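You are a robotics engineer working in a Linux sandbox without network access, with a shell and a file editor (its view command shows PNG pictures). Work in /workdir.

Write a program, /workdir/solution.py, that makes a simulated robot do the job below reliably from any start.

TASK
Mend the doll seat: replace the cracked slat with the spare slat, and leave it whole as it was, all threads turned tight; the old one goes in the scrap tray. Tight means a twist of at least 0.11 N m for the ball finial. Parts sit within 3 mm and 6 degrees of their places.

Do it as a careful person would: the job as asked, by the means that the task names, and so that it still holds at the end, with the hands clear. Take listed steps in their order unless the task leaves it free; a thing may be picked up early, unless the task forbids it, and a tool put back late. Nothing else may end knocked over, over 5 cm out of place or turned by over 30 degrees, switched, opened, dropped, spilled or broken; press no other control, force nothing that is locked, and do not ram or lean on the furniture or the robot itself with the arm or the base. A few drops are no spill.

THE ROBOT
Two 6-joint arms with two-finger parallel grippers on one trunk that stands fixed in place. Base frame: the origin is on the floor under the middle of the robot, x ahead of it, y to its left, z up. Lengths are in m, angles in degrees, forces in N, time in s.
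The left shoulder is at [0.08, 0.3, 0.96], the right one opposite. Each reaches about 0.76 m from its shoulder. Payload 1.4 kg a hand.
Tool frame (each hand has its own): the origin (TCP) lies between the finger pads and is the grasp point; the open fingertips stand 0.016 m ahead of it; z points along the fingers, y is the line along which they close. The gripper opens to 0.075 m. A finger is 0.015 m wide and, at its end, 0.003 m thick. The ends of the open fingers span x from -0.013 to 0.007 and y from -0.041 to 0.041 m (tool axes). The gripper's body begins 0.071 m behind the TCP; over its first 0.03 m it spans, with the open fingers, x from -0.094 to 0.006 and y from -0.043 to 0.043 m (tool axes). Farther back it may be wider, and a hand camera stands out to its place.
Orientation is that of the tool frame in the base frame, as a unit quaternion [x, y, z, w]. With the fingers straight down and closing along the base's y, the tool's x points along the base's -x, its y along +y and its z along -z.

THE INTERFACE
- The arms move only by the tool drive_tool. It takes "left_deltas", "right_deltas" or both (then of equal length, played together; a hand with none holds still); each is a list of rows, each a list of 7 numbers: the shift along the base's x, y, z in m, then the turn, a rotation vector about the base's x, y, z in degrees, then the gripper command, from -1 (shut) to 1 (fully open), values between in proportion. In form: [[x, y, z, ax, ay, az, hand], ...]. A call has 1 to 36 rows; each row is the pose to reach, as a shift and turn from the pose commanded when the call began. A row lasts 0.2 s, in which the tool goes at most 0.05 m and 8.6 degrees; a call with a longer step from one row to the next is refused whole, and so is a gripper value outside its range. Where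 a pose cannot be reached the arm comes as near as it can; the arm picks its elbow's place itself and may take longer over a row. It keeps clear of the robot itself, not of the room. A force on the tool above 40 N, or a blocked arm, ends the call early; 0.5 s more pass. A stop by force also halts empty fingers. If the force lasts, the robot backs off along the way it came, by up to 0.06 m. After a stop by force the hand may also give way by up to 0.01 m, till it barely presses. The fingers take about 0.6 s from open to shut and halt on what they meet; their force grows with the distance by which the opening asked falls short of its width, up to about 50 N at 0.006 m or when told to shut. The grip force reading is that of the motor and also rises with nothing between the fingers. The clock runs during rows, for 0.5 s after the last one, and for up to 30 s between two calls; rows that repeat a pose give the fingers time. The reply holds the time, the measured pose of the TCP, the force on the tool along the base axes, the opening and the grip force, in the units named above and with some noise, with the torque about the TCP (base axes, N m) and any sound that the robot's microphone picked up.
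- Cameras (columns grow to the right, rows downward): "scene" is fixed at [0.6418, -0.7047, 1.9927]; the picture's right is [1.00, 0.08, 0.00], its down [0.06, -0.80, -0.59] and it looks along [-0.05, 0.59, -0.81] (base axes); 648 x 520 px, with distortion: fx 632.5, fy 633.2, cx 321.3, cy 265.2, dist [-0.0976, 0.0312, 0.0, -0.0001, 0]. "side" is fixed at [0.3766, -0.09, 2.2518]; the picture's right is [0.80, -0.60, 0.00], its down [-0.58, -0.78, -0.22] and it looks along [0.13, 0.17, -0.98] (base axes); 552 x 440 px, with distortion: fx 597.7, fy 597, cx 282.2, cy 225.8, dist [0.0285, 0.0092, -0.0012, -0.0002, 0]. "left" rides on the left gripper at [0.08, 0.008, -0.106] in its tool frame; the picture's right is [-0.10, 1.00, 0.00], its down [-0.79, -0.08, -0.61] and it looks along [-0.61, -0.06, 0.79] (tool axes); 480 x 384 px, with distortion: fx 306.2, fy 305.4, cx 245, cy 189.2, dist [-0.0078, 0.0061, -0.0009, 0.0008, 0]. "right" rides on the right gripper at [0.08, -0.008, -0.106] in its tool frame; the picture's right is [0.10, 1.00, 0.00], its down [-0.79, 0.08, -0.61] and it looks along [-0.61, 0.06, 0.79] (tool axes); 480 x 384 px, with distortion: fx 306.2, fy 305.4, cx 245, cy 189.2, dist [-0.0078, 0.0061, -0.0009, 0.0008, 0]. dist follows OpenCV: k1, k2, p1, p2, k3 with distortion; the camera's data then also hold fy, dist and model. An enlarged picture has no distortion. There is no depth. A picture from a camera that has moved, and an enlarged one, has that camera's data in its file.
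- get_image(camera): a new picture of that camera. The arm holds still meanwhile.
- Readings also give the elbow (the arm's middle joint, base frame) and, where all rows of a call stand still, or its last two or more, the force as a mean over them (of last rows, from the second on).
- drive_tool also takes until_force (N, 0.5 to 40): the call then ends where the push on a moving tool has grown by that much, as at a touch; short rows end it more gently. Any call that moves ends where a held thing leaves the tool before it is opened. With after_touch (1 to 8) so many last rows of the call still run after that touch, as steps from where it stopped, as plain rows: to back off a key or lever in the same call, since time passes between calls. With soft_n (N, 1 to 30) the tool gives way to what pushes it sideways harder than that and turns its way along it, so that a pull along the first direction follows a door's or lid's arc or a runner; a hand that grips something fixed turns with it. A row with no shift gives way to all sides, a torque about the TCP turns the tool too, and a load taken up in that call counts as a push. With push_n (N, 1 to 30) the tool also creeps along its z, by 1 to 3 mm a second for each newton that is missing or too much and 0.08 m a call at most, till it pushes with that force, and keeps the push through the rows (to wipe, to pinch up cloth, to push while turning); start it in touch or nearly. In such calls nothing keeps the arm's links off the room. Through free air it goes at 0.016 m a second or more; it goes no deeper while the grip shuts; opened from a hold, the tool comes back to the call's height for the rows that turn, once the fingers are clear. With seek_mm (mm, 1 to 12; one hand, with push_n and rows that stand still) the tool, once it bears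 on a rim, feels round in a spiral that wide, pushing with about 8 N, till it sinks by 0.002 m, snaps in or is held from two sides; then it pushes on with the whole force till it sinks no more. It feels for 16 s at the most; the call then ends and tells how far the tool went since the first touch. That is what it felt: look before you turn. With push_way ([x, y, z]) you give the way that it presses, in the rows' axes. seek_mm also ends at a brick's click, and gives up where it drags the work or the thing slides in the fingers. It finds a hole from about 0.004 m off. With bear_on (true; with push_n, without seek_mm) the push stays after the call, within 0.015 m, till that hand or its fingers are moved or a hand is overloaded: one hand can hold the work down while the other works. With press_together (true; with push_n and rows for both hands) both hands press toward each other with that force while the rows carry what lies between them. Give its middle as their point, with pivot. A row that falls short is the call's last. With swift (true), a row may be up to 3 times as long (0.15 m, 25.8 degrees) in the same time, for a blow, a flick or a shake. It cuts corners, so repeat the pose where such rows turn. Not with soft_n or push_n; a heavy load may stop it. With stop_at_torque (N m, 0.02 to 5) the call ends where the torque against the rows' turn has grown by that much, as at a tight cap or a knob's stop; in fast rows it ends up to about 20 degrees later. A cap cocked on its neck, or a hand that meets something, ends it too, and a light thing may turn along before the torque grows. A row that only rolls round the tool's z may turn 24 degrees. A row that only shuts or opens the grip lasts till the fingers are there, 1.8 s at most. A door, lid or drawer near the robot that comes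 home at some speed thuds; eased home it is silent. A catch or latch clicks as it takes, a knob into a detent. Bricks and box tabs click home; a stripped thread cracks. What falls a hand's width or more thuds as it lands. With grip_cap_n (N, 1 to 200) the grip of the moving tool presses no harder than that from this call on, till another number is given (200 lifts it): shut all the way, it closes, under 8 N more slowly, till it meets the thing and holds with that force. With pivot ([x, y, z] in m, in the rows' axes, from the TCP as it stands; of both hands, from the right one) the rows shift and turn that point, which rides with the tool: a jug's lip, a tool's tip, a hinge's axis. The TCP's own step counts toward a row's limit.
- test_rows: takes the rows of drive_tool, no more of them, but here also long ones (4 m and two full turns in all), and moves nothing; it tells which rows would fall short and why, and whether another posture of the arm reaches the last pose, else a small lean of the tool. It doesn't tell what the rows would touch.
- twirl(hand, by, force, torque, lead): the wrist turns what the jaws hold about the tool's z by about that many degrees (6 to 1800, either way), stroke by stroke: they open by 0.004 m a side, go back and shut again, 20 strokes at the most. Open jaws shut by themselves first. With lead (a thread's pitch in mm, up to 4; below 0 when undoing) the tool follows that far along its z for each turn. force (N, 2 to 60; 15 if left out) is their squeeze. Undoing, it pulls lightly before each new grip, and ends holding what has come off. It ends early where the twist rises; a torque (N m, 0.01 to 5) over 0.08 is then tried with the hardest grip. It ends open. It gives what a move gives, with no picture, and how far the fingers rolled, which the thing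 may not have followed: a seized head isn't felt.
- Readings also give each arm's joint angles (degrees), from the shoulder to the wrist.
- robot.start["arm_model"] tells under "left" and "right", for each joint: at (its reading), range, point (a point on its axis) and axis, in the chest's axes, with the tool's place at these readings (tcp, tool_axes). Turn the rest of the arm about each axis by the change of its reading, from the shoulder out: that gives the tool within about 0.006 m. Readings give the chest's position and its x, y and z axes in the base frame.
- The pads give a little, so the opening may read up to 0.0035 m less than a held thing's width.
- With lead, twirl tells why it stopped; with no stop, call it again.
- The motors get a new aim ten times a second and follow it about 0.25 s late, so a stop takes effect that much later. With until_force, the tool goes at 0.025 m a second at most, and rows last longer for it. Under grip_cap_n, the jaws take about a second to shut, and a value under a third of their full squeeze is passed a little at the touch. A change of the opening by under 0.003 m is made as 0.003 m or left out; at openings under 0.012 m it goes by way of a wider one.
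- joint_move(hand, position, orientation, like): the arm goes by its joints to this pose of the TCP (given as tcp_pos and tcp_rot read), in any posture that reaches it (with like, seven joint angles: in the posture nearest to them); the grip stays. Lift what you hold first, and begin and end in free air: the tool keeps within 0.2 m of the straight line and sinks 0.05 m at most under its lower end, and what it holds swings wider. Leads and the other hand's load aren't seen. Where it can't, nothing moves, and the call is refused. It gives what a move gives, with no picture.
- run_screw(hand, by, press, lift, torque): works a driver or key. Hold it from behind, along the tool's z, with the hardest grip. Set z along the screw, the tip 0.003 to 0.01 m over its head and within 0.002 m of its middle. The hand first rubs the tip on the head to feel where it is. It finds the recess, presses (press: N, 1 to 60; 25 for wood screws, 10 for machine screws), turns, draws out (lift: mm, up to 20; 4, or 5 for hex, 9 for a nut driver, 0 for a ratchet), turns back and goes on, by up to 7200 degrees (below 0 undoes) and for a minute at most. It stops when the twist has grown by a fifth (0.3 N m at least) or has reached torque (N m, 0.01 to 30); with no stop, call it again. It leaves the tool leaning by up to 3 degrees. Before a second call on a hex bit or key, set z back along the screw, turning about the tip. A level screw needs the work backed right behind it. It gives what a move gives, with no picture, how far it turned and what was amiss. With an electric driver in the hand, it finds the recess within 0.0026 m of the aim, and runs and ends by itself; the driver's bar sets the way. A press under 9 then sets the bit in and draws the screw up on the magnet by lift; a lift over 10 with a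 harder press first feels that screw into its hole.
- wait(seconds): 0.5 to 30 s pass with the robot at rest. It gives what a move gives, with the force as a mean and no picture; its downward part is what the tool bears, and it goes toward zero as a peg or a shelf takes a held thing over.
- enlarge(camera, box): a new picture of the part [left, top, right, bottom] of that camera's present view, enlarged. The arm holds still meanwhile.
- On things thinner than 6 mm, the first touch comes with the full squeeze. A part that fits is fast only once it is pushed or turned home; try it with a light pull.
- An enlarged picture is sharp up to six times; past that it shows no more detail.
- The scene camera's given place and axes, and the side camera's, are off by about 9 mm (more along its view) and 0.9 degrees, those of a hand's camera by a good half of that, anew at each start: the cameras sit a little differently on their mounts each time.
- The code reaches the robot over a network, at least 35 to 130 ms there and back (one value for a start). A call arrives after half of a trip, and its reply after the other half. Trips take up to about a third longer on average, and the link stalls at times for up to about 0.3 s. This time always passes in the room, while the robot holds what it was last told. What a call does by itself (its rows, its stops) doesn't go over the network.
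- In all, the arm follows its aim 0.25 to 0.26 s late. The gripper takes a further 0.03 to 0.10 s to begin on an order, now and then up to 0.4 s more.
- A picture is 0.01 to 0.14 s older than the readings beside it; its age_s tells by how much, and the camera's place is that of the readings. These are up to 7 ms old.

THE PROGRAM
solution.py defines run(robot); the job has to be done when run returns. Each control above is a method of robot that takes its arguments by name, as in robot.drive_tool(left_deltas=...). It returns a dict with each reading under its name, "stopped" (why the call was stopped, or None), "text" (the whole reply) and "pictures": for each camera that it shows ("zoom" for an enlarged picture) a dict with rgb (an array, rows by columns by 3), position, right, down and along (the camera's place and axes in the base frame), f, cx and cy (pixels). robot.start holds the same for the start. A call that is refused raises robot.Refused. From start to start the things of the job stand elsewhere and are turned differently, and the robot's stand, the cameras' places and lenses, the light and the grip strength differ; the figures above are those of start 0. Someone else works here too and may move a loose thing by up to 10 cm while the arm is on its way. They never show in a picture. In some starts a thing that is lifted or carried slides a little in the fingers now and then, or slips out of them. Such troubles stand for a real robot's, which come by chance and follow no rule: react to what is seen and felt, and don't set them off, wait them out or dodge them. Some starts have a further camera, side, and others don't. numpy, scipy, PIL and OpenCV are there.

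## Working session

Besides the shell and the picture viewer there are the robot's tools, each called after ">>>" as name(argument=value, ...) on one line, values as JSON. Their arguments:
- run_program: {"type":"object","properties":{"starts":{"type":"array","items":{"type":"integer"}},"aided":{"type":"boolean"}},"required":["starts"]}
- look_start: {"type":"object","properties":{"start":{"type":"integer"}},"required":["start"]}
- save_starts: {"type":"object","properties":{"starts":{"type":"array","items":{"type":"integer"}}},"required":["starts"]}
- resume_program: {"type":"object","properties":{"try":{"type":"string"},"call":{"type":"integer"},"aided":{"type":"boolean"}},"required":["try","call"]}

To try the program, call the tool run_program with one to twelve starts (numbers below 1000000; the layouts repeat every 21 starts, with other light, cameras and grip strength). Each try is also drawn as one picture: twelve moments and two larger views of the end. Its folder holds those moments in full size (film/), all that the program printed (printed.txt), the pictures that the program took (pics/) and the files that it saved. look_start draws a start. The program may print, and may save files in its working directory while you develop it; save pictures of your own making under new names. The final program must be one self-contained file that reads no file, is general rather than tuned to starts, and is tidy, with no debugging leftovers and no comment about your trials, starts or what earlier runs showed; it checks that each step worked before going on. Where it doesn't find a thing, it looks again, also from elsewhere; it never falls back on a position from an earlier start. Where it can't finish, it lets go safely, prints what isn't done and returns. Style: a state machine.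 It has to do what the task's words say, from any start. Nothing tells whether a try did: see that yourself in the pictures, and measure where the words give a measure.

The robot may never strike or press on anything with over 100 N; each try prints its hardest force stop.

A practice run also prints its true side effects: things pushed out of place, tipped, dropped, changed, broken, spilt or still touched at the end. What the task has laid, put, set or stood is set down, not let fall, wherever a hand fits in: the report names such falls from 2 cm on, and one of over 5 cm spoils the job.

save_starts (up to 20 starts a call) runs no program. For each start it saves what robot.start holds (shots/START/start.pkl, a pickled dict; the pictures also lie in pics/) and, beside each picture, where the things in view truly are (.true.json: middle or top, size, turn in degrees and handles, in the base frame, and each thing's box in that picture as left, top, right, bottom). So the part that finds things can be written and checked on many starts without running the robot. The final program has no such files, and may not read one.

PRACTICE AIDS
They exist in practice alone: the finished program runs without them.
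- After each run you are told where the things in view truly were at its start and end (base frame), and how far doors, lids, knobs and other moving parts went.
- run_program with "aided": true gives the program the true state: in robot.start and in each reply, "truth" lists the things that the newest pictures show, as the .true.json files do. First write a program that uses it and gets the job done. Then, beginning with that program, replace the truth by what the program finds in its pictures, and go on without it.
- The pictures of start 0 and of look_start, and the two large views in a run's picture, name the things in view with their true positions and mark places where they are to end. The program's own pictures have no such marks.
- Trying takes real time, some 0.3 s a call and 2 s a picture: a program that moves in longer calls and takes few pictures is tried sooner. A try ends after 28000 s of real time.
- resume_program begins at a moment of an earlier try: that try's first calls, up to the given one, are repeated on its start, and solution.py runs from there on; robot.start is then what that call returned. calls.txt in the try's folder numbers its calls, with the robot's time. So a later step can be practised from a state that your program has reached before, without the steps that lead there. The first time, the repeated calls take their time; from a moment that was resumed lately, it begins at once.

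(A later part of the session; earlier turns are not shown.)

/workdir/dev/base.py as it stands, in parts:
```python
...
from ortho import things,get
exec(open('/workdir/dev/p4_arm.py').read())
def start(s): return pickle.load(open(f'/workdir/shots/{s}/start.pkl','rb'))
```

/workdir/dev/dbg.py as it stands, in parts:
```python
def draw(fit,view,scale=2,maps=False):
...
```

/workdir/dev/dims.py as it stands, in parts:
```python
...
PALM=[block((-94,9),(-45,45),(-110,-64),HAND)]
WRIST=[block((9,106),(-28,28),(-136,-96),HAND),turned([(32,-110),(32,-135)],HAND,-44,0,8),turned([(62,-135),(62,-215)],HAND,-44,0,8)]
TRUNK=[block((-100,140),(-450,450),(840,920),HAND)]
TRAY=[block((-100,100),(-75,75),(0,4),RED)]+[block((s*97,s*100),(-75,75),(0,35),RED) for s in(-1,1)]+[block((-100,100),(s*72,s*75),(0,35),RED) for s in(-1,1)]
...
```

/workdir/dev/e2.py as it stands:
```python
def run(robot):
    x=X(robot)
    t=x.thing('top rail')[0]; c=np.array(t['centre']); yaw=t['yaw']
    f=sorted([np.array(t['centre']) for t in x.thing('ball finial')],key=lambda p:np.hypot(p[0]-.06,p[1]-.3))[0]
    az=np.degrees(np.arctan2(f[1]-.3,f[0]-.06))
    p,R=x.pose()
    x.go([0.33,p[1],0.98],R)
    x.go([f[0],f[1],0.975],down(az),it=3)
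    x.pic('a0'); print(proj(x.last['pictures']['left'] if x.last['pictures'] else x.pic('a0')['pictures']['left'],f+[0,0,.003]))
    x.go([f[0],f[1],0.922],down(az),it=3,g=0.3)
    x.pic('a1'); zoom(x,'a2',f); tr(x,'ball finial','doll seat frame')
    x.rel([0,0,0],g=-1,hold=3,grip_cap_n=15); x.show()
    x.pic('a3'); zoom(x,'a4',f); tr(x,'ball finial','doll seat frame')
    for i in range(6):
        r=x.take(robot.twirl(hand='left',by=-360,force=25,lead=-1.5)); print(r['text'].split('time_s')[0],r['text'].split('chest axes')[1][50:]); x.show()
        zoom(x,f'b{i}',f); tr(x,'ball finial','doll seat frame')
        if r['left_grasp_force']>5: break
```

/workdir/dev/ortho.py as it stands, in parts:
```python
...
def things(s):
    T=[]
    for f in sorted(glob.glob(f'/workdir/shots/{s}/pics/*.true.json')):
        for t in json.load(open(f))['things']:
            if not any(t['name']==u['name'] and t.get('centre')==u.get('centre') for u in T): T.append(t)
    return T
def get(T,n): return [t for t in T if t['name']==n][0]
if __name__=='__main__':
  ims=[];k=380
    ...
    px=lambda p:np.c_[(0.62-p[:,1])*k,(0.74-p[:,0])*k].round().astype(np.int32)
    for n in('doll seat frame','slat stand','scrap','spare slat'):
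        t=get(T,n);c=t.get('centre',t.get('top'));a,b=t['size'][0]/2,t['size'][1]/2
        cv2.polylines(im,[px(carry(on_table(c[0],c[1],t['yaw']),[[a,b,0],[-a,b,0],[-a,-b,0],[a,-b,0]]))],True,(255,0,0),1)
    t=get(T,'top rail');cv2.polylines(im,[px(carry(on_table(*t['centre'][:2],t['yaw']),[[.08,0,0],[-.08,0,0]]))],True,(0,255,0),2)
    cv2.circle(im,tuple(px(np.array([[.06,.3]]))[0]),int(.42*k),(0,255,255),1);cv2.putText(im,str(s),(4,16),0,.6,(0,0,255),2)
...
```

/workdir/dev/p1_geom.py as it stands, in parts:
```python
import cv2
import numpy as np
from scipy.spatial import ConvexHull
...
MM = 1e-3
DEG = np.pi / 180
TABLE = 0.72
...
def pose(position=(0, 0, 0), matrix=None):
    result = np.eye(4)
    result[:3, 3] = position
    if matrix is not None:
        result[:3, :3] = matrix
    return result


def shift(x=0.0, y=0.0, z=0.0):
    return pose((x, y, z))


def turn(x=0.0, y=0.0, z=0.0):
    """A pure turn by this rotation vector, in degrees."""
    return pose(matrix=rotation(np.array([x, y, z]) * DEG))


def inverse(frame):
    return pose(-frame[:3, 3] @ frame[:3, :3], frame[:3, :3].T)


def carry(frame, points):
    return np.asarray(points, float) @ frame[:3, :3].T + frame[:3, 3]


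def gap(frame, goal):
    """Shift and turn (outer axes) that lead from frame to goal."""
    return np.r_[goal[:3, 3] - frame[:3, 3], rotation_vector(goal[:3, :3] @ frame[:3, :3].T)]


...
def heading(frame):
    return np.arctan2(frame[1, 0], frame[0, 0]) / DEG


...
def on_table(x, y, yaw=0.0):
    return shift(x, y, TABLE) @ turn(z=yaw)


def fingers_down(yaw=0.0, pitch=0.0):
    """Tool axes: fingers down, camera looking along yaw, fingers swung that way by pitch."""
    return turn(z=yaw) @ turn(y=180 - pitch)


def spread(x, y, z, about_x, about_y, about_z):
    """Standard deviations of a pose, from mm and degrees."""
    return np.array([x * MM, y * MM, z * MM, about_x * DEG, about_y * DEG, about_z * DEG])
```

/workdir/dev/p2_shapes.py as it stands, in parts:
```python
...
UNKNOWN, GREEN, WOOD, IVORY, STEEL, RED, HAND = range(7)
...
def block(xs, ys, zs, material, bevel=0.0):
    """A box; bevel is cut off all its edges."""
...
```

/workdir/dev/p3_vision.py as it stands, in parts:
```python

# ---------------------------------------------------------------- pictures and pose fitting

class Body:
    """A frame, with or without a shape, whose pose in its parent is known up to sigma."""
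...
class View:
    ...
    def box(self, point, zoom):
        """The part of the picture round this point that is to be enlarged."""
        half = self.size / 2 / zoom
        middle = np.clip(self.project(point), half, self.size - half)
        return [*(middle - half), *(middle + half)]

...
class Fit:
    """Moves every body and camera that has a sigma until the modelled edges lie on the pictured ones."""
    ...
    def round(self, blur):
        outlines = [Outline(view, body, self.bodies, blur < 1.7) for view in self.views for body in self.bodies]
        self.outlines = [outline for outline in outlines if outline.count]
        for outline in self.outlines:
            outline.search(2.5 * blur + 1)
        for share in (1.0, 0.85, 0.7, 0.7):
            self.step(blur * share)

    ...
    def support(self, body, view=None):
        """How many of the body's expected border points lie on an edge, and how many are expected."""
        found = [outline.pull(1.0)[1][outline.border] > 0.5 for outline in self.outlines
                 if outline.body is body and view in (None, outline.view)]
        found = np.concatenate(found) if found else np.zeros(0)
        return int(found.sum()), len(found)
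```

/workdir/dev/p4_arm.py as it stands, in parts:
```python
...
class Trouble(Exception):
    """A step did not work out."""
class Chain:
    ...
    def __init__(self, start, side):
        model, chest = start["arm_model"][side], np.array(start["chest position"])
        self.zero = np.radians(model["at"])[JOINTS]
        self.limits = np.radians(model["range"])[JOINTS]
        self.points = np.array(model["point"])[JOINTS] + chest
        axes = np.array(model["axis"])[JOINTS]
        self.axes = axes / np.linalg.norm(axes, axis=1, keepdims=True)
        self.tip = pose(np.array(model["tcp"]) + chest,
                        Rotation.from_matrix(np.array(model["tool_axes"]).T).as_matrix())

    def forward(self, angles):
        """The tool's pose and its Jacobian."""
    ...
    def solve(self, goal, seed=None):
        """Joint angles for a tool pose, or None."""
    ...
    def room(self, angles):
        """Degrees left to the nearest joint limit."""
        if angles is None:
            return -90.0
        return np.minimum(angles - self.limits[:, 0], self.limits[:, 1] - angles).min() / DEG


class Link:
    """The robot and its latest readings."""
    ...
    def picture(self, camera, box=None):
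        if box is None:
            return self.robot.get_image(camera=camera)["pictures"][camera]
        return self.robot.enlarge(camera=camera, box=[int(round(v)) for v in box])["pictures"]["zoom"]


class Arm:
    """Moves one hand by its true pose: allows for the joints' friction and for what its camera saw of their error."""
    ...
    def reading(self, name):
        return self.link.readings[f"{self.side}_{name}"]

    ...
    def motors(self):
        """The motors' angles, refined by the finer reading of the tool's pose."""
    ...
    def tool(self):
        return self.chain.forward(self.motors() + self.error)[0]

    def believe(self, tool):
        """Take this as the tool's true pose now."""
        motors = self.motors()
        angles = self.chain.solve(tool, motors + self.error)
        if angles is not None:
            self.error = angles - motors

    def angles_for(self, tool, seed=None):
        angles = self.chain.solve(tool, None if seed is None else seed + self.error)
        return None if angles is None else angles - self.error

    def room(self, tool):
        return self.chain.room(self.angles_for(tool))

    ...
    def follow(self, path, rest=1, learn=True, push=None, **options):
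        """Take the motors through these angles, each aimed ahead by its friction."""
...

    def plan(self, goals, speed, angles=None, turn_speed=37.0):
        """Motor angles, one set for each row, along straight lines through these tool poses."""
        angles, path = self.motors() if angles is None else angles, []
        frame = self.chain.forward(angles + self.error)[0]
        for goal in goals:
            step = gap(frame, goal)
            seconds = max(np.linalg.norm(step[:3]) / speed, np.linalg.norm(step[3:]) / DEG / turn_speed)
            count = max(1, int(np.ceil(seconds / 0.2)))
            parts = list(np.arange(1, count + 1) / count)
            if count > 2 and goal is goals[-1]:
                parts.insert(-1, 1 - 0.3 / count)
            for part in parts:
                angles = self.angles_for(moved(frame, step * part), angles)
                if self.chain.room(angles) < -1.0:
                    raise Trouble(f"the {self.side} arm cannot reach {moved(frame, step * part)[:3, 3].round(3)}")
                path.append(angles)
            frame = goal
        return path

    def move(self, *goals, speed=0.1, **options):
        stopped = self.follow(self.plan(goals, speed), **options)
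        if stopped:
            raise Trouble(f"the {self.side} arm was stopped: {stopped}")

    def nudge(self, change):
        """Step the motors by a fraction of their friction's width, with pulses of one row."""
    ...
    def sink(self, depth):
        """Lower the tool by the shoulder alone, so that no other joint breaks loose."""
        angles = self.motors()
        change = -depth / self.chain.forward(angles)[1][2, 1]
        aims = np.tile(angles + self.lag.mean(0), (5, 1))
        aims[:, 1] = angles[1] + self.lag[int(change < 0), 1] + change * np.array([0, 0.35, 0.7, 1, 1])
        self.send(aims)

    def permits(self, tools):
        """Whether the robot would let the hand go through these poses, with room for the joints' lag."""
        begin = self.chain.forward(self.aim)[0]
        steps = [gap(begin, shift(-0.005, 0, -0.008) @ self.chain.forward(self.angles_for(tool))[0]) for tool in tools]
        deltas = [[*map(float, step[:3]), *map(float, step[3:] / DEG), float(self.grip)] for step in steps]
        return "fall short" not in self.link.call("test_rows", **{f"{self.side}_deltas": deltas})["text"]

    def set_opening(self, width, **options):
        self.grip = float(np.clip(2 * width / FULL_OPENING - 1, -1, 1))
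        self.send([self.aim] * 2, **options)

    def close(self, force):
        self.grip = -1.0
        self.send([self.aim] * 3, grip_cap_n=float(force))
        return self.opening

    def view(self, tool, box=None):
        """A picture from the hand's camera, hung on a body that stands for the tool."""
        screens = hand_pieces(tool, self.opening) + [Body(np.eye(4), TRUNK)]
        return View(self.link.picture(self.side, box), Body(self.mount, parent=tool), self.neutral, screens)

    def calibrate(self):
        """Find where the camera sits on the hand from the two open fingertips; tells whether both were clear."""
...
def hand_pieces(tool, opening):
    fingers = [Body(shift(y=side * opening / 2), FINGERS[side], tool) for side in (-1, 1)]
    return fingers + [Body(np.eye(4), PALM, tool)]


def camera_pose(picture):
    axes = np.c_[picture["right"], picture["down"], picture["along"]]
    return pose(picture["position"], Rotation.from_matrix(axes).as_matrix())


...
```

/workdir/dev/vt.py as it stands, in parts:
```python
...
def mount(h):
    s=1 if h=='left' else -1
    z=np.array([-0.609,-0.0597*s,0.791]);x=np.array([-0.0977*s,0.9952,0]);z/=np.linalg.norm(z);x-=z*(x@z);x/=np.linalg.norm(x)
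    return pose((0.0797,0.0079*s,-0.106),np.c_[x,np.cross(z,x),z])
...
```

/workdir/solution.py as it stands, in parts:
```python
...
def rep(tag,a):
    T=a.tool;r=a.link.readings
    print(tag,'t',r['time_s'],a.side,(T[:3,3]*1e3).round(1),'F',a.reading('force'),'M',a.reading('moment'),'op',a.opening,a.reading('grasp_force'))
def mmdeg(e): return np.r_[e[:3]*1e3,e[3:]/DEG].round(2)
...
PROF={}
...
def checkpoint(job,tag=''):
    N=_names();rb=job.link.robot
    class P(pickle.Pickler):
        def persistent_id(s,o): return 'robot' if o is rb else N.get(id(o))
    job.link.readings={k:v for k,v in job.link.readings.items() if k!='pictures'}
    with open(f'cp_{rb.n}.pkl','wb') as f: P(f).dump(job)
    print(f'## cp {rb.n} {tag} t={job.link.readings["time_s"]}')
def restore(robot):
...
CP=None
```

```bash
cd /workdir/dev
python3 - <<'E'
s=open('dims.py').read()
s=s.replace("WRIST=[block((9,106),(-28,28),(-136,-96),HAND),","WRIST=[block((9,70),(-20,20),(-130,-113),HAND),block((70,106),(-27,27),(-136,-97),HAND),")
open('dims.py','w').write(s)
E
cat > p5_scene.py <<'E'


# ---------------------------------------------------------------- the things on the table

PITCH = 1.0 * MM
BALL = np.array([0, 0, 0.0191])
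STAND_TOP = 0.009
SEAT_TOP = TABLE + 0.211
SEATED, PARKED, HELD, SCRAPPED = "seated", "parked", "held", "scrapped"

# width: between the pads; entry: height on the seat at which it engages; reach: from its middle to where it does
Kind = namedtuple("Kind", "shape width entry reach squeeze grips")


def bar_grips(height, choices):
    return [turn(z=sense) @ shift(-back, 0, height) @ fingers_down(0, pitch)
            for back, pitch in choices for sense in (0, 180)]


def ball_grip(yaw, pitch):
    return shift(*BALL) @ fingers_down(yaw, pitch) @ shift(0.001, 0, -0.007)


SLATS = Kind(SLAT, 0.008, 0.166, 0.062, 15, bar_grips(0.031, [(0.018, 10), (0.022, 20), (0.026, 0), (0.026, 30)]))
RAILS = Kind(RAIL, 0.022, 0.189, 0.072, 20, bar_grips(0.020, [(0.012, 10), (0.015, 20), (0.015, 30)]))
FINIALS = Kind(FINIAL, 0.0238, 0.189, 0.0, 20, [])


class Part(Body):
    """A piece that comes off the seat."""

    def __init__(self, name, kind, home):
        super().__init__(home, kind.shape)
        self.name, self.kind, self.home = name, kind, home
        self.status, self.grip = SEATED, None

    def hang(self, status, parent, sigma):
        """Leave the part where it is, but let it go with another body from now on."""
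        self.status = status
        self.place(self.world if parent is None else inverse(parent.world) @ self.world, parent, sigma)


class Scene:
    """Where everything is, kept up to date from the hands' cameras."""

    def __init__(self):
        self.seat = Body(np.eye(4), FRAME, sigma=spread(3, 3, 0.1, 0.1, 0.1, 2))
        self.stand = Body(np.eye(4), STAND, sigma=spread(1, 1, 0.1, 0.1, 0.1, 0.5))
        self.tray = Body(np.eye(4), TRAY, sigma=spread(2, 2, 0.1, 0.1, 0.1, 1))
        self.slats = [Part(f"{name} slat", SLATS, shift(z=0.064 + 0.034 * level))
                      for level, name in enumerate(("lowest", "middle", "top"))]
        self.rail = Part("top rail", RAILS, shift(z=0.166))
        self.finials = [Part(f"{name} finial", FINIALS, shift(x, 0, 0.180))
                        for name, x in (("first", -0.072), ("second", 0.072))]
        for part in (*self.slats, self.rail, *self.finials):
            self.put_home(part)
        self.spare = Part("spare slat", SLATS, shift(0, -0.03, STAND_TOP))
        self.spare.place(self.spare.local, self.stand)
        self.put_aside(self.spare)
        self.parts = [*self.slats, self.rail, *self.finials, self.spare]
        self.things = [self.seat, self.stand, self.tray, *self.parts]

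    def put_home(self, part, height=None):
        part.status = SEATED
        local = part.home if height is None else shift(z=height - part.home[2, 3]) @ part.home
        rise = 2.0 if part.kind is FINIALS else 0.5
        part.place(local, self.seat, spread(0.3, 0.3, rise, 0.3, 0.3, 0.3))

    def put_aside(self, part):
        x, y = carry(inverse(self.stand.world), part.world[:3, 3])[:2]
        on_stand = abs(x) < 0.11 and abs(y) < 0.14
        level = on_table(*part.world[:2, 3], heading(part.world)) @ shift(z=STAND_TOP * on_stand)
        part.place(level)
        part.hang(PARKED, self.stand if on_stand else None, spread(2, 2, 0.2, 0.5, 0.2, 2))

    def on_seat(self, part):
        return inverse(self.seat.world) @ part.world

    def held(self, arm):
        return [part for part in self.parts if part.parent is arm.body]

    def look(self, arm, *details, blur=8.0):
        """Fit the hand and the things to a new picture and to enlargements round (point, zoom) details."""
        arm.body.place(arm.tool, sigma=spread(4, 4, 4, 2, 2, 2))
        for thing in self.things:
            if getattr(thing, "status", PARKED) == PARKED:
                thing.expected = thing.local
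        views = [arm.view(arm.body)]
        fit = Fit(views, self.things, blur)
        if details:
            views += [arm.view(arm.body, views[0].box(carry(body.world, point), zoom)) for body, point, zoom in details]
            fit = Fit(views, self.things, 4.0)
        arm.believe(arm.body.world)
        show(fit, self, arm)  # dev
        return fit

    def clearance(self, tool, opening, load=(), ignore=()):
        """The gap that the hand at this pose, with its (part, grip) load, leaves to everything else."""
        hand = Body(tool, WRIST)
        movers = [hand, *hand_pieces(hand, opening)] + [Body(inverse(grip), part.shape, hand) for part, grip in load]
        skipped = [part for part, _ in load] + list(ignore)
        return clearance(movers, [thing for thing in self.things if thing not in skipped] + [Body(np.eye(4), TRUNK)])
E
cat > p6_work.py <<'E'


# ---------------------------------------------------------------- working with one hand

def azimuth(arm, position):
    out = position - arm.chain.points[0]
    return np.arctan2(out[1], out[0]) / DEG


def raised(frame, height):
    return shift(z=height) @ frame


def sideways(miss, reach):
    """How far a miss in place and heading puts the worse end of a thing off."""
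    return np.linalg.norm(miss[:2]) + reach * abs(miss[5])


class Worker:
    """What one hand can do with the parts, checked by its camera."""

    def __init__(self, arm, scene):
        self.arm, self.scene = arm, scene

    def look(self, *details, blur=8.0):
        return self.scene.look(self.arm, *details, blur=blur)

    def load(self):
        return [(part, inverse(part.local)) for part in self.scene.held(self.arm)]

    def tool_for(self, body, goal):
        """The tool pose that takes this body, which goes with the hand, to the goal."""
        return goal @ inverse(body.world) @ self.arm.body.world

    # ---- getting about

    def aloft(self, tool):
        """A reachable pose over this one from which the hand and its load pass over the seat."""
        arm = self.arm
        out = turn(z=azimuth(arm, tool[:3, 3]))
        position = tool[:3, 3] + out[:3, 0] * max(0.0, 0.22 - np.linalg.norm((tool[:3, 3] - arm.chain.points[0])[:2]))
        hanging = np.concatenate([[[0, 0, 0.02]]] + [carry(part.local, solid.points)
                                                     for part in self.scene.held(arm) for solid in part.shape])
        for lean in range(0, 60, 3):
            frame = out @ turn(y=-lean) @ inverse(out) @ pose(matrix=tool[:3, :3])
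            height = max(position[2], SEAT_TOP + 0.02 - carry(frame, hanging)[:, 2].min())
            frame[:3, 3] = *position[:2], height
            if arm.room(frame) > 4:
                return frame
        raise Trouble(f"the {arm.side} arm cannot get over the seat")

    def travel(self, goal):
        """Go up, across and down to the goal, and find out where the hand has got to."""
        arm, above = self.arm, self.aloft(goal)
        path = arm.plan([self.aloft(arm.tool)], 0.12)
        over = arm.angles_for(above)
        count = int(np.abs(over - path[-1]).max() / (6 * DEG)) + 1
        path += list(np.linspace(path[-1], over, count + 1)[1:]) + arm.plan([goal], 0.12, over)
        arm.go(path)
        return self.look(blur=16.0)

    def align(self, body, goal, tolerance, reach=0.0, details=(), rise=1.5 * MM):
        """Bring the hand, or the part in it, to a pose that follows what the camera sees."""
        arm = self.arm
        for _ in range(14):
            miss = gap(body.world, goal())
            off, lean = sideways(miss, reach), np.linalg.norm(miss[3:5]) / DEG
            note("align", mmdeg(miss))  # dev
            if off < tolerance and abs(miss[2]) < rise and lean < 2.0:
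                return True
            if off > 5 * MM or abs(miss[2]) > 4 * MM or lean > 2.0:
                arm.move(self.tool_for(body, goal()), speed=0.04)
            else:
                jacobian = arm.chain.forward(arm.motors())[1]
                jacobian[:3] += np.cross(jacobian[3:].T, body.world[:3, 3] - arm.body.world[:3, 3]).T
                rows, joints = [0, 1, 5], [3, 4, 5]
                if abs(miss[2]) > 0.7 * rise:
                    rows, joints = rows + [2], joints + [1]
                change = np.zeros(6)
                change[joints] = np.linalg.solve(jacobian[np.ix_(rows, joints)], (miss * [1, 1, 1, 0, 0, reach > 0])[rows])
                arm.nudge(change)
            self.look(*details, blur=5.0)
        return False

    # ---- taking and setting down

    def suits(self, part, grip, frames):
        """Whether the hand reaches the part in these poses by this grip without touching anything else."""
        tools = [frame @ grip for frame in frames]
        return all(self.arm.room(raised(tool, rise)) > 4 for tool in tools for rise in (0, 0.012)) and all(
            self.scene.clearance(tool, part.kind.width + 0.018, ignore=[part]) > 2.5 * MM for tool in tools)

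    def take(self, part, grip):
        """Grip the part where it is."""
        arm = self.arm
        arm.set_opening(part.kind.width + 0.018)
        self.travel(raised(part.world @ grip, 0.03))
        self.align(arm.body, lambda: raised(part.world @ grip, 0.025), 3 * MM, rise=8 * MM)
        arm.move(part.world @ grip, speed=0.05)
        self.look()
        self.align(arm.body, lambda: part.world @ grip, 1.0 * MM, 0.03)
        self.clasp(part, part.kind.squeeze)
        part.grip = grip
        self.look()
        self.hold(part)

    def clasp(self, part, force):
        if abs(self.arm.close(force) - part.kind.width + 1.5 * MM) > 3.5 * MM:
            raise Trouble(f"the {part.name} is not between the fingers")

    def hold(self, part):
        part.hang(HELD, self.arm.body, spread(1, 0.5, 1, 1, 1.5, 1))

    def measure(self, part):
        """Look closely at how the part lies in the fingers."""
        self.hold(part)
        self.look(*self.details(part))
        self.hold(part)

    def details(self, part):
        if part.kind is FINIALS:
            return [(part, (0, 0, 0.004), 4)]
        return [(part, (end * part.kind.reach, 0, 0.008), 3) for end in (-1, 1)]

    def draw_out(self, part):
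        """Lift the part in the hand straight off the seat."""
        scene, arm = self.scene, self.arm
        while scene.on_seat(part)[2, 3] < part.kind.entry + 4 * MM:
            height = scene.on_seat(part)[2, 3]
            step = min(0.04, part.kind.entry + 9 * MM - height)
            arm.move(self.tool_for(part, scene.seat.world @ raised(part.home, height + step - part.home[2, 3])), speed=0.03)
            self.look(blur=12.0)
            note("out", mmdeg(gap(part.home, scene.on_seat(part)))); tr(arm.link, part.name[-4:], "frame")  # dev
            if scene.on_seat(part)[2, 3] < height + step / 3:
                raise Trouble(f"the {part.name} does not come out")

    def places(self, part):
        """Poses in which the part could stand aside, the better ones first."""
        stand = self.scene.stand.world
        if part.kind is FINIALS:
            spots = [(0.092, y, STAND_TOP) for y in (0.12, -0.12, 0.06, -0.06, 0)] + [(x, 0.3, 0) for x in (0.1, 0.03)]
            yaws = (0, 45, -45, 90, -90)
            return [shift(*carry(stand, spot)) @ turn(z=azimuth(self.arm, carry(stand, spot)) + yaw)
                    for spot in spots for yaw in yaws]
        lanes = [(0, y, STAND_TOP) for y in (0.122, 0.06, -0.122)] + [(x, y, 0) for y in (0.18, 0.24) for x in (0.04, 0.09)]
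        return [stand @ shift(*lane) @ turn(z=sense) for lane in lanes for sense in (0, 180)]

    def place_for(self, part, grip):
        """The first free place where this grip can set the part down and take it again."""
        others = [other for other in self.scene.parts if other.status == PARKED and other is not part]
        for place in self.places(part):
            probe = [Body(place, part.shape)]
            if (clearance(probe, others) > 0.03 and clearance(probe, [self.scene.seat]) > 0.03
                    and self.suits(part, grip, [place, raised(place, 0.04)])
                    and self.scene.clearance(raised(place, 0.012) @ grip, part.kind.width + 0.06, ignore=[part]) > 8 * MM
                    and self.arm.permits([raised(place, 0.1) @ grip, place @ grip])):
                return place
        return None

    def set_down(self, part, place):
        """Stand the part in the hand at this place and let go of it."""
        arm, stand = self.arm, self.scene.stand
        local = inverse(stand.world) @ place
        self.travel(self.tool_for(part, raised(place, 0.025)))
        self.measure(part)
        self.align(part, lambda: raised(stand.world @ local, 0.008), 4 * MM, rise=4 * MM)
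        arm.move(self.tool_for(part, stand.world @ local), speed=0.02)
        self.look()
        for _ in range(3):
            height = gap(stand.world @ local, part.world)[2]
            note("down", mmdeg(gap(stand.world @ local, part.world)))  # dev
            if height < 1 * MM:
                break
            arm.sink(height + 1 * MM)
            self.look()
        arm.set_opening(part.kind.width + 0.018)
        self.scene.put_aside(part)
        arm.move(raised(arm.tool, 0.03), speed=0.06)
        return self.look()

    # ---- putting parts into the seat

    def enter(self, part, home):
        """Start the part in the hand into its grooves or on to its studs."""
        arm, scene, kind = self.arm, self.scene, part.kind

        def over(height):
            return scene.seat.world @ raised(home, kind.entry + height - home[2, 3])

        self.travel(self.tool_for(part, over(0.012)))
        self.measure(part)
        for attempt in range(6):
            arm.move(self.tool_for(part, over(0.004)), speed=0.02)
            self.look(*self.details(part))
            self.align(part, lambda: over(0.003), 0.3 * MM, kind.reach, self.details(part))
            tr(arm.link, part.name[-4:], "frame")  # dev
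            arm.sink(scene.on_seat(part)[2, 3] - kind.entry + 5 * MM)
            self.look(*self.details(part))
            note("sunk", mmdeg(gap(over(0), part.world))); tr(arm.link, part.name[-4:], "frame")  # dev
            if scene.on_seat(part)[2, 3] < kind.entry - 1.3 * MM:
                return
            arm.move(self.tool_for(part, over(0.01)), speed=0.02)
            self.measure(part)
        raise Trouble(f"the {part.name} does not go in")

    def slide_home(self, part, home):
        """Lower the entered part to its place and let go of it."""
        arm, scene = self.arm, self.scene
        for _ in range(8):
            height = scene.on_seat(part)[2, 3] - home[2, 3]
            note("home", mmdeg(gap(home, scene.on_seat(part)))); tr(arm.link, part.name[-4:], "frame")  # dev
            if height < 1.0 * MM:
                break
            arm.move(self.tool_for(part, scene.seat.world @ raised(home, max(height - 0.04, -1.5 * MM))), speed=0.03)
            self.look(blur=10.0)
        else:
            raise Trouble(f"the {part.name} sticks on its way down")
        arm.set_opening(part.kind.width + 0.018)
        scene.put_home(part)
        arm.move(raised(arm.tool, 0.03), speed=0.06)
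        return self.look()

    # ---- threads

    def sweep(self, finial):
        """The pitch of the hand that gives the longest stroke round this finial, with the stroke's two headings."""
        arm, seat, best = self.arm, self.scene.seat.world, None
        frames = [shift(*raised(seat @ finial.home, rise)[:3, 3]) for rise in (0, 0.018)]
        middle = azimuth(arm, frames[0][:3, 3])
        for pitch in (0, 10, 20, 30, 36):
            half = 0
            while half < 85 and all(arm.room(frame @ ball_grip(middle + side * (half + 5), pitch)) > 3
                                    for frame in frames for side in (-1, 0, 1)):
                half += 5
            if best is None or half > best[0] + 5:
                best = half, pitch
        if best[0] < 15:
            raise Trouble(f"the {finial.name} is out of reach")
        return best[1], middle - best[0], middle + best[0]

    def round_ball(self, finial, pitch, first, last, rise=0.0):
        """Tool poses round the finial's upright axis from one heading to another."""
        centre, count = finial.world[:3, 3], int(abs(last - first) / 7.4) + 1
        return [shift(*centre) @ shift(z=rise * part) @ ball_grip(first + (last - first) * part, pitch)
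                for part in np.arange(1, count + 1) / count]

    def surround(self, finial, pitch, yaw):
        """Have the open fingers about the ball; gives the finial's height on the seat."""
        self.align(self.arm.body, lambda: shift(*finial.world[:3, 3]) @ ball_grip(yaw, pitch), 1.5 * MM, rise=2.5 * MM)
        finial.expected = raised(finial.home, finial.local[2, 3] - finial.home[2, 3])
        return finial.local[2, 3]

    def unscrew(self, finial):
        """Turn the finial off its stud; ends with it in the hand."""
        arm, scene = self.arm, self.scene
        pitch, first, last = self.sweep(finial)
        lead = PITCH * (last - first) / 360
        arm.set_opening(0.04)
        self.travel(shift(*finial.world[:3, 3]) @ shift(z=0.03) @ ball_grip(first, pitch))
        before = 0.0
        for stroke in range(int(0.012 / lead)):
            height = self.surround(finial, pitch, first)
            note("height", round(height * 1e3, 2), pitch, last - first)  # dev
            stuck = height < finial.home[2, 3] + 0.3 * MM and height < before + lead / 3 or stroke == 0
            self.clasp(finial, 35 if stuck else 20)
            press = np.array([0, 0, -12.0 if stuck else -2.0])
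            if stuck:
                arm.move(*self.round_ball(finial, pitch, first, first + 1), push=press, rest=2)
            arm.move(*self.round_ball(finial, pitch, first, last, lead), push=press)
            if height + lead > 0.1859 or (height > 0.183 and height < before + lead / 3):
                finial.local = raised(finial.local, lead)
                self.look()
                seated = finial.local[2, 3]
                self.hold(finial)
                arm.move(raised(arm.tool, 0.006), speed=0.02)
                self.look(blur=12.0)
                note("lift", mmdeg(gap(finial.home, scene.on_seat(finial)))); tr(arm.link, "finial", "frame")  # dev
                if scene.on_seat(finial)[2, 3] > seated + 2 * MM:
                    finial.local = finial.local @ turn(z=last - heading(finial.world))
                    self.hold(finial)
                    return
                arm.move(raised(arm.tool, -0.005), speed=0.02)
                scene.put_home(finial, seated)
            arm.set_opening(0.037)
            arm.move(*self.round_ball(finial, pitch, last, first))
            self.look()
            before = height
        raise Trouble(f"the {finial.name} does not come off")
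E
python3 - <<'E'
s=open('/workdir/dev/p4_arm.py').read()
s=s.replace('''    def move(self, *goals, speed=0.1, **options):
        stopped = self.follow(self.plan(goals, speed), **options)
        if stopped:
            raise Trouble(f"the {self.side} arm was stopped: {stopped}")
''','''    def go(self, path, **options):
        stopped = self.follow(path, **options)
        if stopped:
            raise Trouble(f"the {self.side} arm was stopped: {stopped}")

    def move(self, *goals, speed=0.1, **options):
        self.go(self.plan(goals, speed), **options)
''')
s=s.replace("turn_speed=37.0","turn_speed=38.0")
open('/workdir/dev/p4_arm.py','w').write(s)
s=open('/workdir/dev/p1_geom.py').read()
s=s.replace("import cv2\n","from collections import namedtuple\n\nimport cv2\n")
open('/workdir/dev/p1_geom.py','w').write(s)
E
cat > xdev.py <<'E'
import pickle,io,base64,time,traceback
np.set_printoptions(precision=2,suppress=True,linewidth=200)
def mmdeg(e): return np.r_[e[:3]*1e3,e[3:]/DEG].round(2)
NOW=[0];SHOT=[0];DRAW=[True];PROF={}
def note(*a): print(f'{NOW[0]:.0f}',*a)
def show(fit,scene,arm):
    SHOT[0]+=1;n=arm.link.robot.n
    if DRAW[0]:
        ims=[cv2.resize(draw(fit,v,1),(480,384)) for v in fit.views];cv2.imwrite(f'f{n:04d}.jpg',np.hstack(ims))
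    names=[('seat',scene.seat),('stand',scene.stand),('tray',scene.tray)]+[(p.name.replace(' ','')[:6],p) for p in scene.parts]
    S=[(k,*fit.support(b)) for k,b in names]
    print(f'      look#{n}',(arm.error/DEG).round(1),'seat',(scene.seat.world[:2,3]*1e3).round(),round(heading(scene.seat.world)),' '.join(f'{k}:{a}/{b}' for k,a,b in S if b))
def rep(tag,a): print(tag,NOW[0],a.side,(a.tool[:3,3]*1e3).round(1),'F',a.reading('force'),'M',a.reading('moment'),'op',a.opening,a.reading('grasp_force'))
def keep(name,arm,box=None):
    p=arm.link.picture(arm.side,box)
    pickle.dump(dict(pic=dict(p),tool=arm.tool,mount=arm.mount,opening=arm.opening,neutral=arm.neutral,read={k:v for k,v in arm.link.readings.items() if k not in('pictures','text')}),open(name+'.pkl','wb'))
    cv2.imwrite(name+'.png',p['rgb'][...,::-1])
def szoom(link,name,P,half=54,cam='scene'):
    p=link.robot.get_image(camera=cam)['pictures'][cam]
    L=carry(inverse(camera_pose(p)),P);u,v=L[:2]/L[2]*p['f']+[p['cx'],p['cy']];h,w=p['rgb'].shape[:2];hv=half*h/w
    u=np.clip(u,half,w-half);v=np.clip(v,hv,h-hv);z=link.picture(cam,[u-half,v-hv,u+half,v+hv]);cv2.imwrite(name+'.png',z['rgb'][...,::-1])
def _names(): return {id(v):k for k,v in globals().items() if isinstance(v,type) and v.__module__==Body.__module__ or k in('FRAME','RAIL','SLAT','FINIAL','STAND','TRAY','SLATS','RAILS','FINIALS')}
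class Counter:
    def __init__(s,r,n=0): s.r=r;s.n=n;s.start=r.start;s.Refused=r.Refused;s.truth=[]
    def __getattr__(s,k):
        def f(**a):
            s.n+=1;t=time.time();r=getattr(s.r,k)(**a);e=PROF.setdefault(k,[0,0]);e[0]+=1;e[1]=round(e[1]+time.time()-t,1)
            NOW[0]=r.get('time_s',NOW[0])
            if k=='get_image': s.truth=r.get('truth',[])
            for key in r:
                if key not in KEYS and r[key] is not None and not key.startswith(('left_','right_')): print('   REPLY',s.n,key,str(r[key])[:200])
            return r
        return f
KEYS={'time_s','pictures','text','truth','chest position','chest axes'}
def checkpoint(job,tag=''):
    N=_names();rb=job.link.robot
    class P(pickle.Pickler):
        def persistent_id(s,o): return 'robot' if o is rb else N.get(id(o))
    job.link.readings={k:v for k,v in job.link.readings.items() if k!='pictures'}
    with open(f'cp_{rb.n}.pkl','wb') as f: P(f).dump(job)
    print(f'## cp {rb.n} {tag} t={job.link.readings["time_s"]}')
def restore(robot):
    rb=Counter(robot,CP_N)
    class U(pickle.Unpickler):
        def persistent_load(s,k): return rb if k=='robot' else globals()[k]
    return U(io.BytesIO(base64.b64decode(CP))).load()
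def tr(link,*names):
    r=[(t['name'][:7],*(np.array(t['centre'])*1e3).round().astype(int).tolist(),t['yaw'],t['tilt']) for t in link.robot.truth if any(n in t['name'] for n in names) and 'centre' in t]
    if r: print('      truth',*r)
E
cat > x2.py <<'E'
class Job:
    def __init__(s,robot):
        s.link=link=Link(robot);s.scene=sc=Scene();s.left=Worker(Arm(link,'left'),sc);s.right=Worker(Arm(link,'right'),sc);L=s.left.arm
        T={t['name']:t for t in robot.start['truth']}
        for b,n in((sc.seat,'top rail'),(sc.stand,'slat stand'),(sc.tray,'scrap')):
            t=T[n];b.place(on_table(*t.get('centre',t.get('top'))[:2],t['yaw']),None,b.sigma)
        L.move(shift(0.33,0.3,0.97)@fingers_down(0,10),shift(0.38,0.45,0.9)@fingers_down(30,10));print(L.calibrate(),L.mount[:3,3]*1e3)
        L.move(shift(0.33,0.3,0.99)@fingers_down(0,15));s.left.look(blur=24)
    def off(s,p):
        W=s.left;sc=s.scene
        if p.kind is FINIALS: W.unscrew(p)
        else: W.take(p,next(g for g in p.kind.grips if W.suits(p,g,[p.world,raised(p.world,p.kind.entry-p.home[2,3])])))
        W.draw_out(p)
    def park(s,p):
        W=s.left;pl=W.place_for(p,inverse(p.local));note('place',mmdeg(gap(np.eye(4),inverse(s.scene.stand.world)@pl)));W.set_down(p,pl);tr(s.link,p.name[-4:])
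E
cat > e20.py <<'E'
def run(robot):
    j=Job(Counter(robot));sc=j.scene;t0=time.time()
    for p in(*sc.finials,sc.rail,*sc.slats[::-1]):
        note('=====',p.name);j.off(p);checkpoint(j,p.name+' out')
        if p is not sc.slats[0]: j.park(p);checkpoint(j,p.name+' parked')
    print(time.time()-t0,PROF)
E
cat > mk.sh <<'E'
#!/bin/bash
# ./mk.sh files... ; CP=run:start:call embeds a checkpoint
cd /workdir/dev; cat p1_geom.py p2_shapes.py dims.py p3_vision.py p4_arm.py p5_scene.py p6_work.py dbg.py xdev.py "$@" > ../solution.py
if [ -n "$CP" ]; then IFS=: read r s n <<<"$CP"; echo "CP_N=$n;CP='$(base64 -w0 ../runs/${r}_start$s/cp_$n.pkl)'" >> ../solution.py; else echo "CP=None" >> ../solution.py; fi
python3 -m py_compile ../solution.py
E
./mk.sh x2.py e20.py
cat > fake.py <<'E'
# offline planning check on all layouts
import sys,pickle
exec(open('/workdir/solution.py').read())
from ortho import things,get
class Fake:
    class Refused(Exception): pass
    def __init__(s,n): s.start=pickle.load(open(f'/workdir/shots/{n}/start.pkl','rb'))
def world(n):
    rb=Fake(n);link=Link(rb);sc=Scene();W=Worker(Arm(link,'left'),sc);R=Worker(Arm(link,'right'),sc);T=things(n)
    for b,k in((sc.seat,'top rail'),(sc.stand,'slat stand'),(sc.tray,'scrap')):
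        t=get(T,k);b.place(on_table(*t.get('centre',t.get('top'))[:2],t['yaw']),None,b.sigma)
    W.arm.permits=lambda tools:all(np.hypot(t[0,3]-.06,t[1,3]-.3)>(.19 if azimuth(W.arm,t[:3,3])<35 else .225) for t in tools)
    R.arm.permits=lambda tools:True
    return sc,W,R
if __name__=='__main__':
  for n in range(21):
    sc,W,R=world(n);o=[];t0=time.time()
    for p in(*sc.finials,sc.rail,*sc.slats[::-1]):
        if p.kind is FINIALS:
            pitch,a,b=W.sweep(p);g=ball_grip(0,pitch);tag=f'p{pitch}w{b-a:.0f}'
        else:
            k=next((i for i,g in enumerate(p.kind.grips) if W.suits(p,g,[p.world,raised(p.world,p.kind.entry-p.home[2,3])])),None);tag=f'g{k}';g=p.kind.grips[k or 0]
        if p is sc.slats[0]: o.append(tag);break
        pl=W.place_for(p,g)
        if pl is None: o.append(tag+' NONE');p.place(shift(5));continue
        q=inverse(sc.stand.world)@pl;o.append(f'{tag}({q[0,3]*1e3:.0f},{q[1,3]*1e3:.0f},{heading(q):.0f})');p.place(pl);sc.put_aside(p)
    print(n,*o,f'{time.time()-t0:.1f}')
E
python3 fake.py
```

```text
0 p0w170(92,60,154) p20w140(92,120,68) g0(40,240,-0) g0(40,180,-0) g0 NONE g0 1.3
1 p0w170(92,120,44) p30w110(92,-120,-47) g0(40,240,0) g0(40,180,0) g0 NONE g0 1.0
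2 p0w170(92,120,73) p30w120(100,300,78) g0(40,240,0) g0(40,180,0) g0 NONE g0 1.5
3 p0w170(92,120,46) p30w130(92,-120,10) g0(40,240,-0) g0(40,180,-0) g0 NONE g0 1.1
4 p0w170(92,120,47) p20w140(92,60,83) g0(40,240,-0) g0(40,180,-0) g0 NONE g0 1.2
5 p0w170(92,120,59) p10w170(92,0,88) g0(40,240,0) g0(40,180,0) g0 NONE g0 1.5
6 p0w170(92,120,82) p30w140(92,60,80) g0(40,240,0) g0(40,180,0) g0 NONE g0 1.3
7 p0w170(92,120,64) p30w130(100,300,73) g0(40,240,0) g0(40,180,0) g0 NONE g0 1.3
8 p0w170(92,120,56) p10w170(92,60,95) g0(40,240,0) g0(40,180,0) g0 NONE g0 1.3
9 p0w170(92,120,43) p20w150(92,-120,-54) g0(40,240,0) g0(40,180,0) g0 NONE g0 1.2
10 p0w170(92,120,69) p30w150(100,300,75) g0(40,240,0) g0(40,180,0) g0 NONE g0 1.4
11 p0w170(92,120,70) p30w140(100,300,76) g0(40,240,0) g0(40,180,0) g0 NONE g0 1.5
12 p10w170(92,120,73) p36w130(92,-120,9) g2 NONE g0(40,180,0) g0 NONE g0 1.1
13 p0w170(92,120,106) p20w140(92,-0,1) g0(40,240,0) g0(40,180,0) g0 NONE g0 1.4
14 p10w170(92,120,70) p30w140(92,-60,9) g0(40,240,0) g0(40,180,0) g0 NONE g0 1.3
15 p0w170(92,120,53) p30w120(92,-120,-28) g0(40,240,0) g0(40,180,0) g0 NONE g0 1.1
16 p0w170(92,120,48) p30w130(92,-120,-43) g0(40,240,0) g0(40,180,0) g0 NONE g0 1.1
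17 p20w150(92,120,77) p20w150(92,60,74) gNone(40,240,0) g5(40,180,0) g5 NONE gNone 1.4
18 p0w170(92,120,51) p0w170(92,60,88) g0(40,240,0) g0(40,180,0) g0 NONE g0 1.4
19 p0w170(92,60,173) p30w120(92,120,39) g0(40,240,-0) g0(40,180,-0) g0 NONE g0 1.2
20 p20w150(92,120,61) p30w140(92,-120,79) g4(40,240,0) g2(40,180,0) g2 NONE gNone 1.1
```

```bash
cd /workdir/dev
python3 - <<'E'
s=open('p6_work.py').read()
s=s.replace("spots = [(0.092, y, STAND_TOP) for y in (0.12, -0.12, 0.06, -0.06, 0)] + [(x, 0.3, 0) for x in (0.1, 0.03)]",
"spots = [(x, 0.28, 0) for x in (0.1, 0.03, -0.04)] + [(0.092, y, STAND_TOP) for y in (-0.12, -0.06, 0)]")
s=s.replace("lanes = [(0, y, STAND_TOP) for y in (0.122, 0.06, -0.122)] + [(x, y, 0) for y in (0.18, 0.24) for x in (0.04, 0.09)]",
"lanes = [(x, y, 0) for y in (0.225, 0.17) for x in (0.04, 0, 0.08)]\n        lanes += [(x, y, STAND_TOP) for y in (0.122, 0.06, -0.122) for x in (0, -0.02, 0.02)]")
open('p6_work.py','w').write(s)
E
./mk.sh x2.py e20.py; python3 fake.py; python3 ortho.py >/dev/null
```

```text
0 p0w170(30,280,83) p20w140(100,280,-15) g0(0,225,-0) g0(40,170,-0) g0 NONE g0 1.5
1 p0w170(100,280,57) p30w110(30,280,65) g0(-0,225,0) g0(40,170,0) g0 NONE g0 1.2
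2 p0w170(92,-60,106) p30w120(100,280,77) g0(40,225,0) g0(40,170,0) g0 NONE g0 1.5
3 p0w170(30,280,155) p30w130(100,280,58) g0(0,225,-0) g0(40,170,-0) g0 NONE g0 1.2
4 p0w170(100,280,60) p20w140(30,280,69) g0(-0,225,-0) g0(40,170,-0) g0 NONE g0 1.2
5 p0w170(100,280,68) p10w170(30,280,76) g0(0,225,0) g0(40,170,0) g0 NONE g0 1.4
6 p0w170(92,-60,164) p30w140(100,280,83) g0(40,225,0) g0(40,170,0) g0 NONE g0 1.5
7 p0w170(100,280,72) p30w130(30,280,80) g0(0,225,0) g0(40,170,0) g0 NONE g0 1.2
8 p0w170(100,280,66) p10w170(30,280,74) g0(-0,225,0) g0(40,170,0) g0 NONE g0 1.4
9 p0w170(100,280,58) p20w150(30,280,67) g0(0,225,0) g0(40,170,0) g0 NONE g0 1.3
10 p0w170(100,280,120) p30w150(30,280,83) g0(-0,225,0) g0(40,170,0) g0 NONE g0 1.3
11 p0w170(100,280,121) p30w140(30,280,84) g0(-0,225,0) g0(40,170,0) g0 NONE g0 1.4
12 p10w170(92,-120,99) p36w130(100,280,77) g2(40,225,0) g0(40,170,0) g0 NONE g0 1.2
13 p0w170(100,280,69) p20w140(30,280,78) g0(0,225,0) g0(40,170,0) g0 NONE g0 1.3
14 p10w170(-40,280,90) p30w140(100,280,75) g0(40,225,0) g0(40,170,0) g0 NONE g0 1.3
15 p0w170(30,280,160) p30w120(100,280,63) g0(-0,225,0) g0(40,170,0) g0 NONE g0 1.2
16 p0w170(100,280,61) p30w130(30,280,69) g0(-0,225,0) g0(40,170,0) g0 NONE g0 1.2
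17 p20w150(100,280,80) p20w150(30,280,87) gNone(0,225,0) g5(40,170,0) g5(-20,122,180) gNone 1.3
18 p0w170(100,280,63) p0w170(30,280,72) g0(0,225,0) g0(40,170,0) g0 NONE g0 1.5
19 p0w170(30,280,-177) p30w120(100,280,85) g0(0,225,-0) g0(40,170,-0) g0 NONE g0 1.3
20 p20w150(30,280,75) p30w140(100,280,68) g4(-0,225,0) g2(40,170,0) g2 NONE gNone 1.3
```

View /workdir/v/a.png

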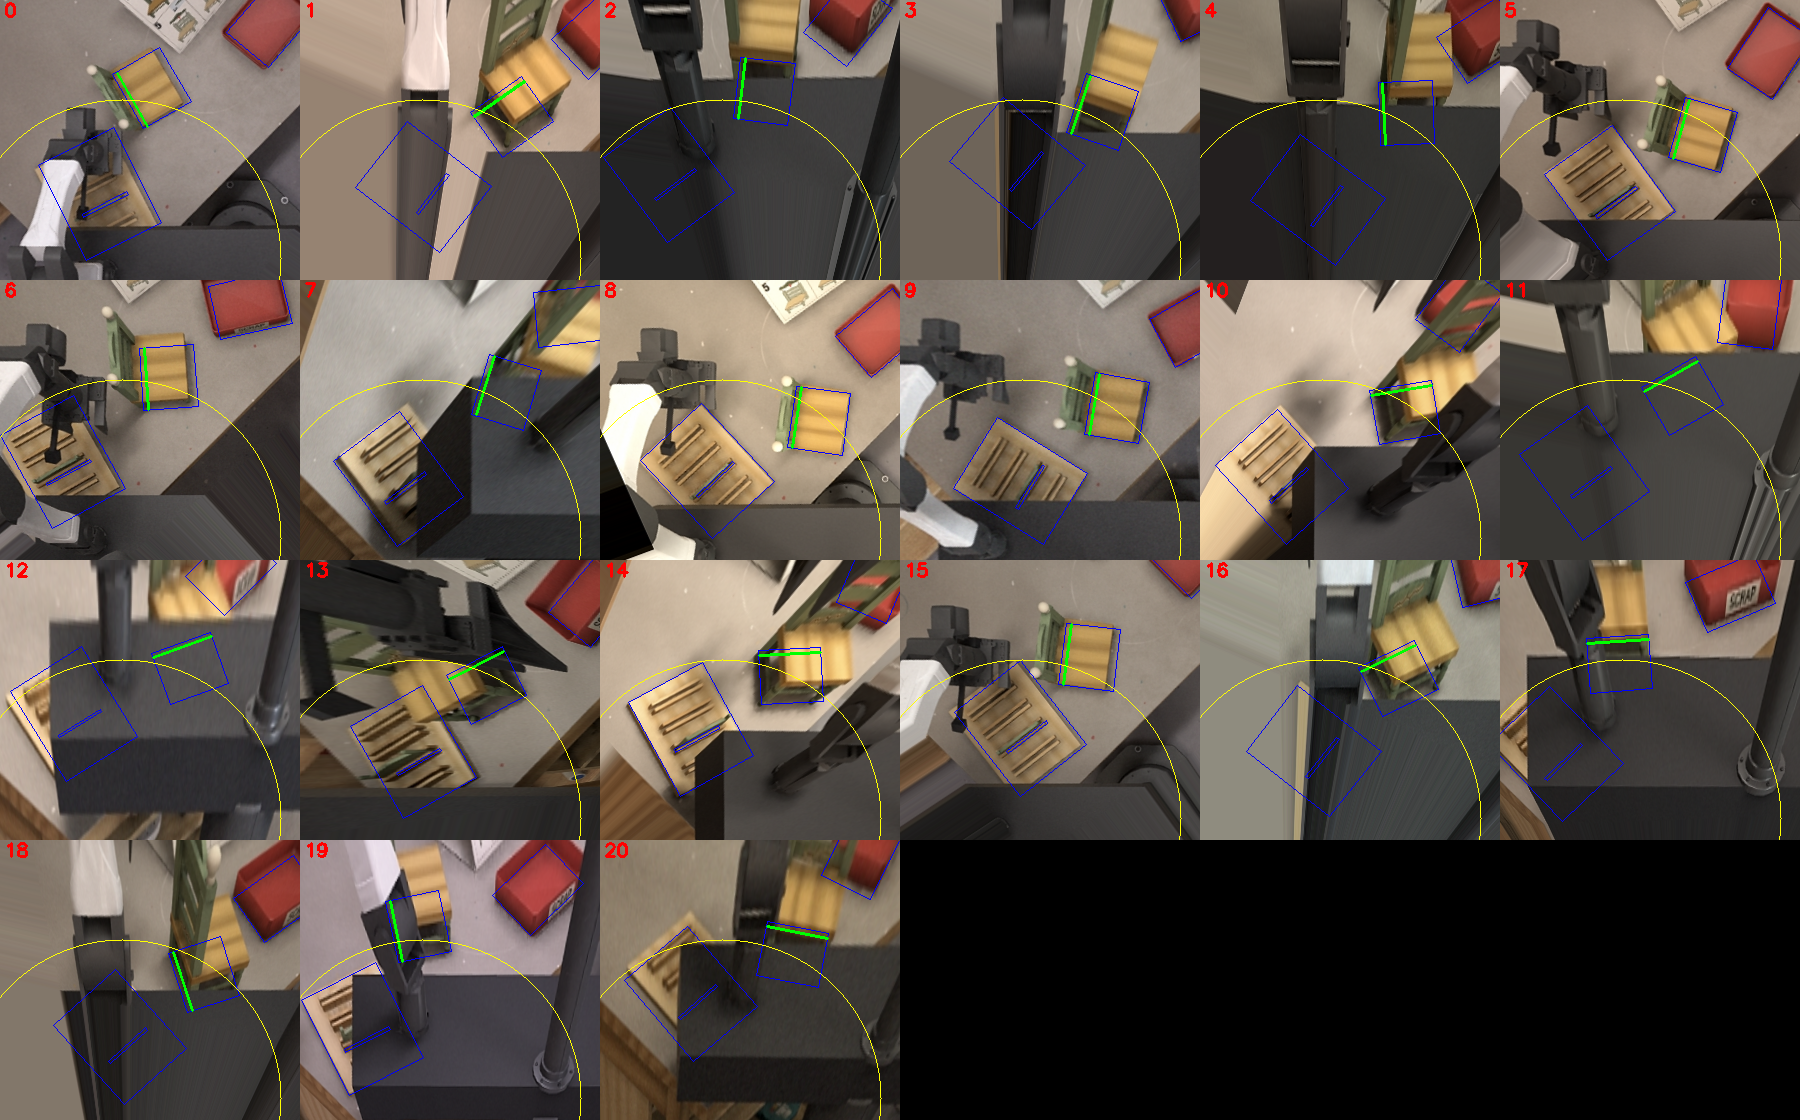

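```bash
cd /workdir/dev
sed -i 's/bar_grips(0.031,/bar_grips(0.033,/' p5_scene.py
sed -i 's/part.kind.width + 0.06, ignore=\[part\]) > 8 \* MM/part.kind.width + 0.045, ignore=[part]) > 8 * MM/; s/for y in (0.225, 0.17)/for y in (0.228, 0.174)/' p6_work.py
./mk.sh x2.py e20.py; python3 fake.py
```

```text
0 p0w170(100,280,75) p20w140(30,280,83) g0 NONE g0(40,228,-0) g0(40,174,-0) g0 1.4
1 p0w170(100,280,57) p30w110(30,280,65) g0 NONE g0(40,228,0) g0(40,174,0) g0 1.1
2 p0w170(92,-60,106) p30w120(100,280,77) g0(-0,228,0) g0(40,174,0) g0(0,122,0) g0 1.3
3 p0w170(30,280,155) p30w130(100,280,58) g0 NONE g0(40,228,-0) g0(40,174,-0) g0 1.2
4 p0w170(100,280,60) p20w140(30,280,69) g0 NONE g0(40,228,-0) g0(40,174,-0) g0 1.2
5 p0w170(100,280,68) p10w170(30,280,76) g0 NONE g0(40,228,0) g0(40,174,0) g0 1.4
6 p0w170(92,-60,164) p30w140(100,280,83) g0(-0,228,0) g0(40,174,0) g0(0,122,0) g0 1.3
7 p0w170(100,280,72) p30w130(30,280,80) g0 NONE g0(40,228,0) g0(40,174,0) g0 1.2
8 p0w170(100,280,66) p10w170(30,280,74) g0 NONE g0(40,228,0) g0(40,174,0) g0 1.4
9 p0w170(100,280,58) p20w150(30,280,67) g0 NONE g0(40,228,0) g0(40,174,0) g0 1.4
10 p0w170(100,280,120) p30w150(30,280,83) g0 NONE g0(40,228,0) g0(40,174,0) g0 1.3
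11 p0w170(100,280,121) p30w140(30,280,84) g0 NONE g0(40,228,0) g0(40,174,0) g0 1.3
12 p10w170(92,-120,99) p36w130(100,280,77) g2(0,228,0) g0(40,174,0) g0(0,122,0) g0 1.0
13 p0w170(100,280,69) p20w140(30,280,78) g0 NONE g0(40,228,0) g0(40,174,0) g0 1.3
14 p10w170(-40,280,90) p30w140(100,280,75) g0 NONE g0(40,228,0) g0(40,174,0) g0 1.3
15 p0w170(30,280,160) p30w120(100,280,63) g0 NONE g0(40,228,0) g0(40,174,0) g0 1.2
16 p0w170(100,280,61) p30w130(30,280,69) g0 NONE g0(40,228,0) g0(40,174,0) g0 1.2
17 p20w150(100,280,80) p20w150(30,280,87) gNone NONE gNone(40,228,0) gNone(40,174,0) gNone 1.4
18 p0w170(100,280,63) p0w170(30,280,72) g0 NONE g0(40,228,0) g0(40,174,0) g0 1.4
19 p0w170(30,280,-177) p30w120(100,280,85) g0 NONE g0(40,228,-0) g0(40,174,-0) g0 1.2
20 p20w150(30,280,75) p30w140(100,280,68) g4 NONE g2(40,228,0) g2(40,174,0) gNone 1.2
```

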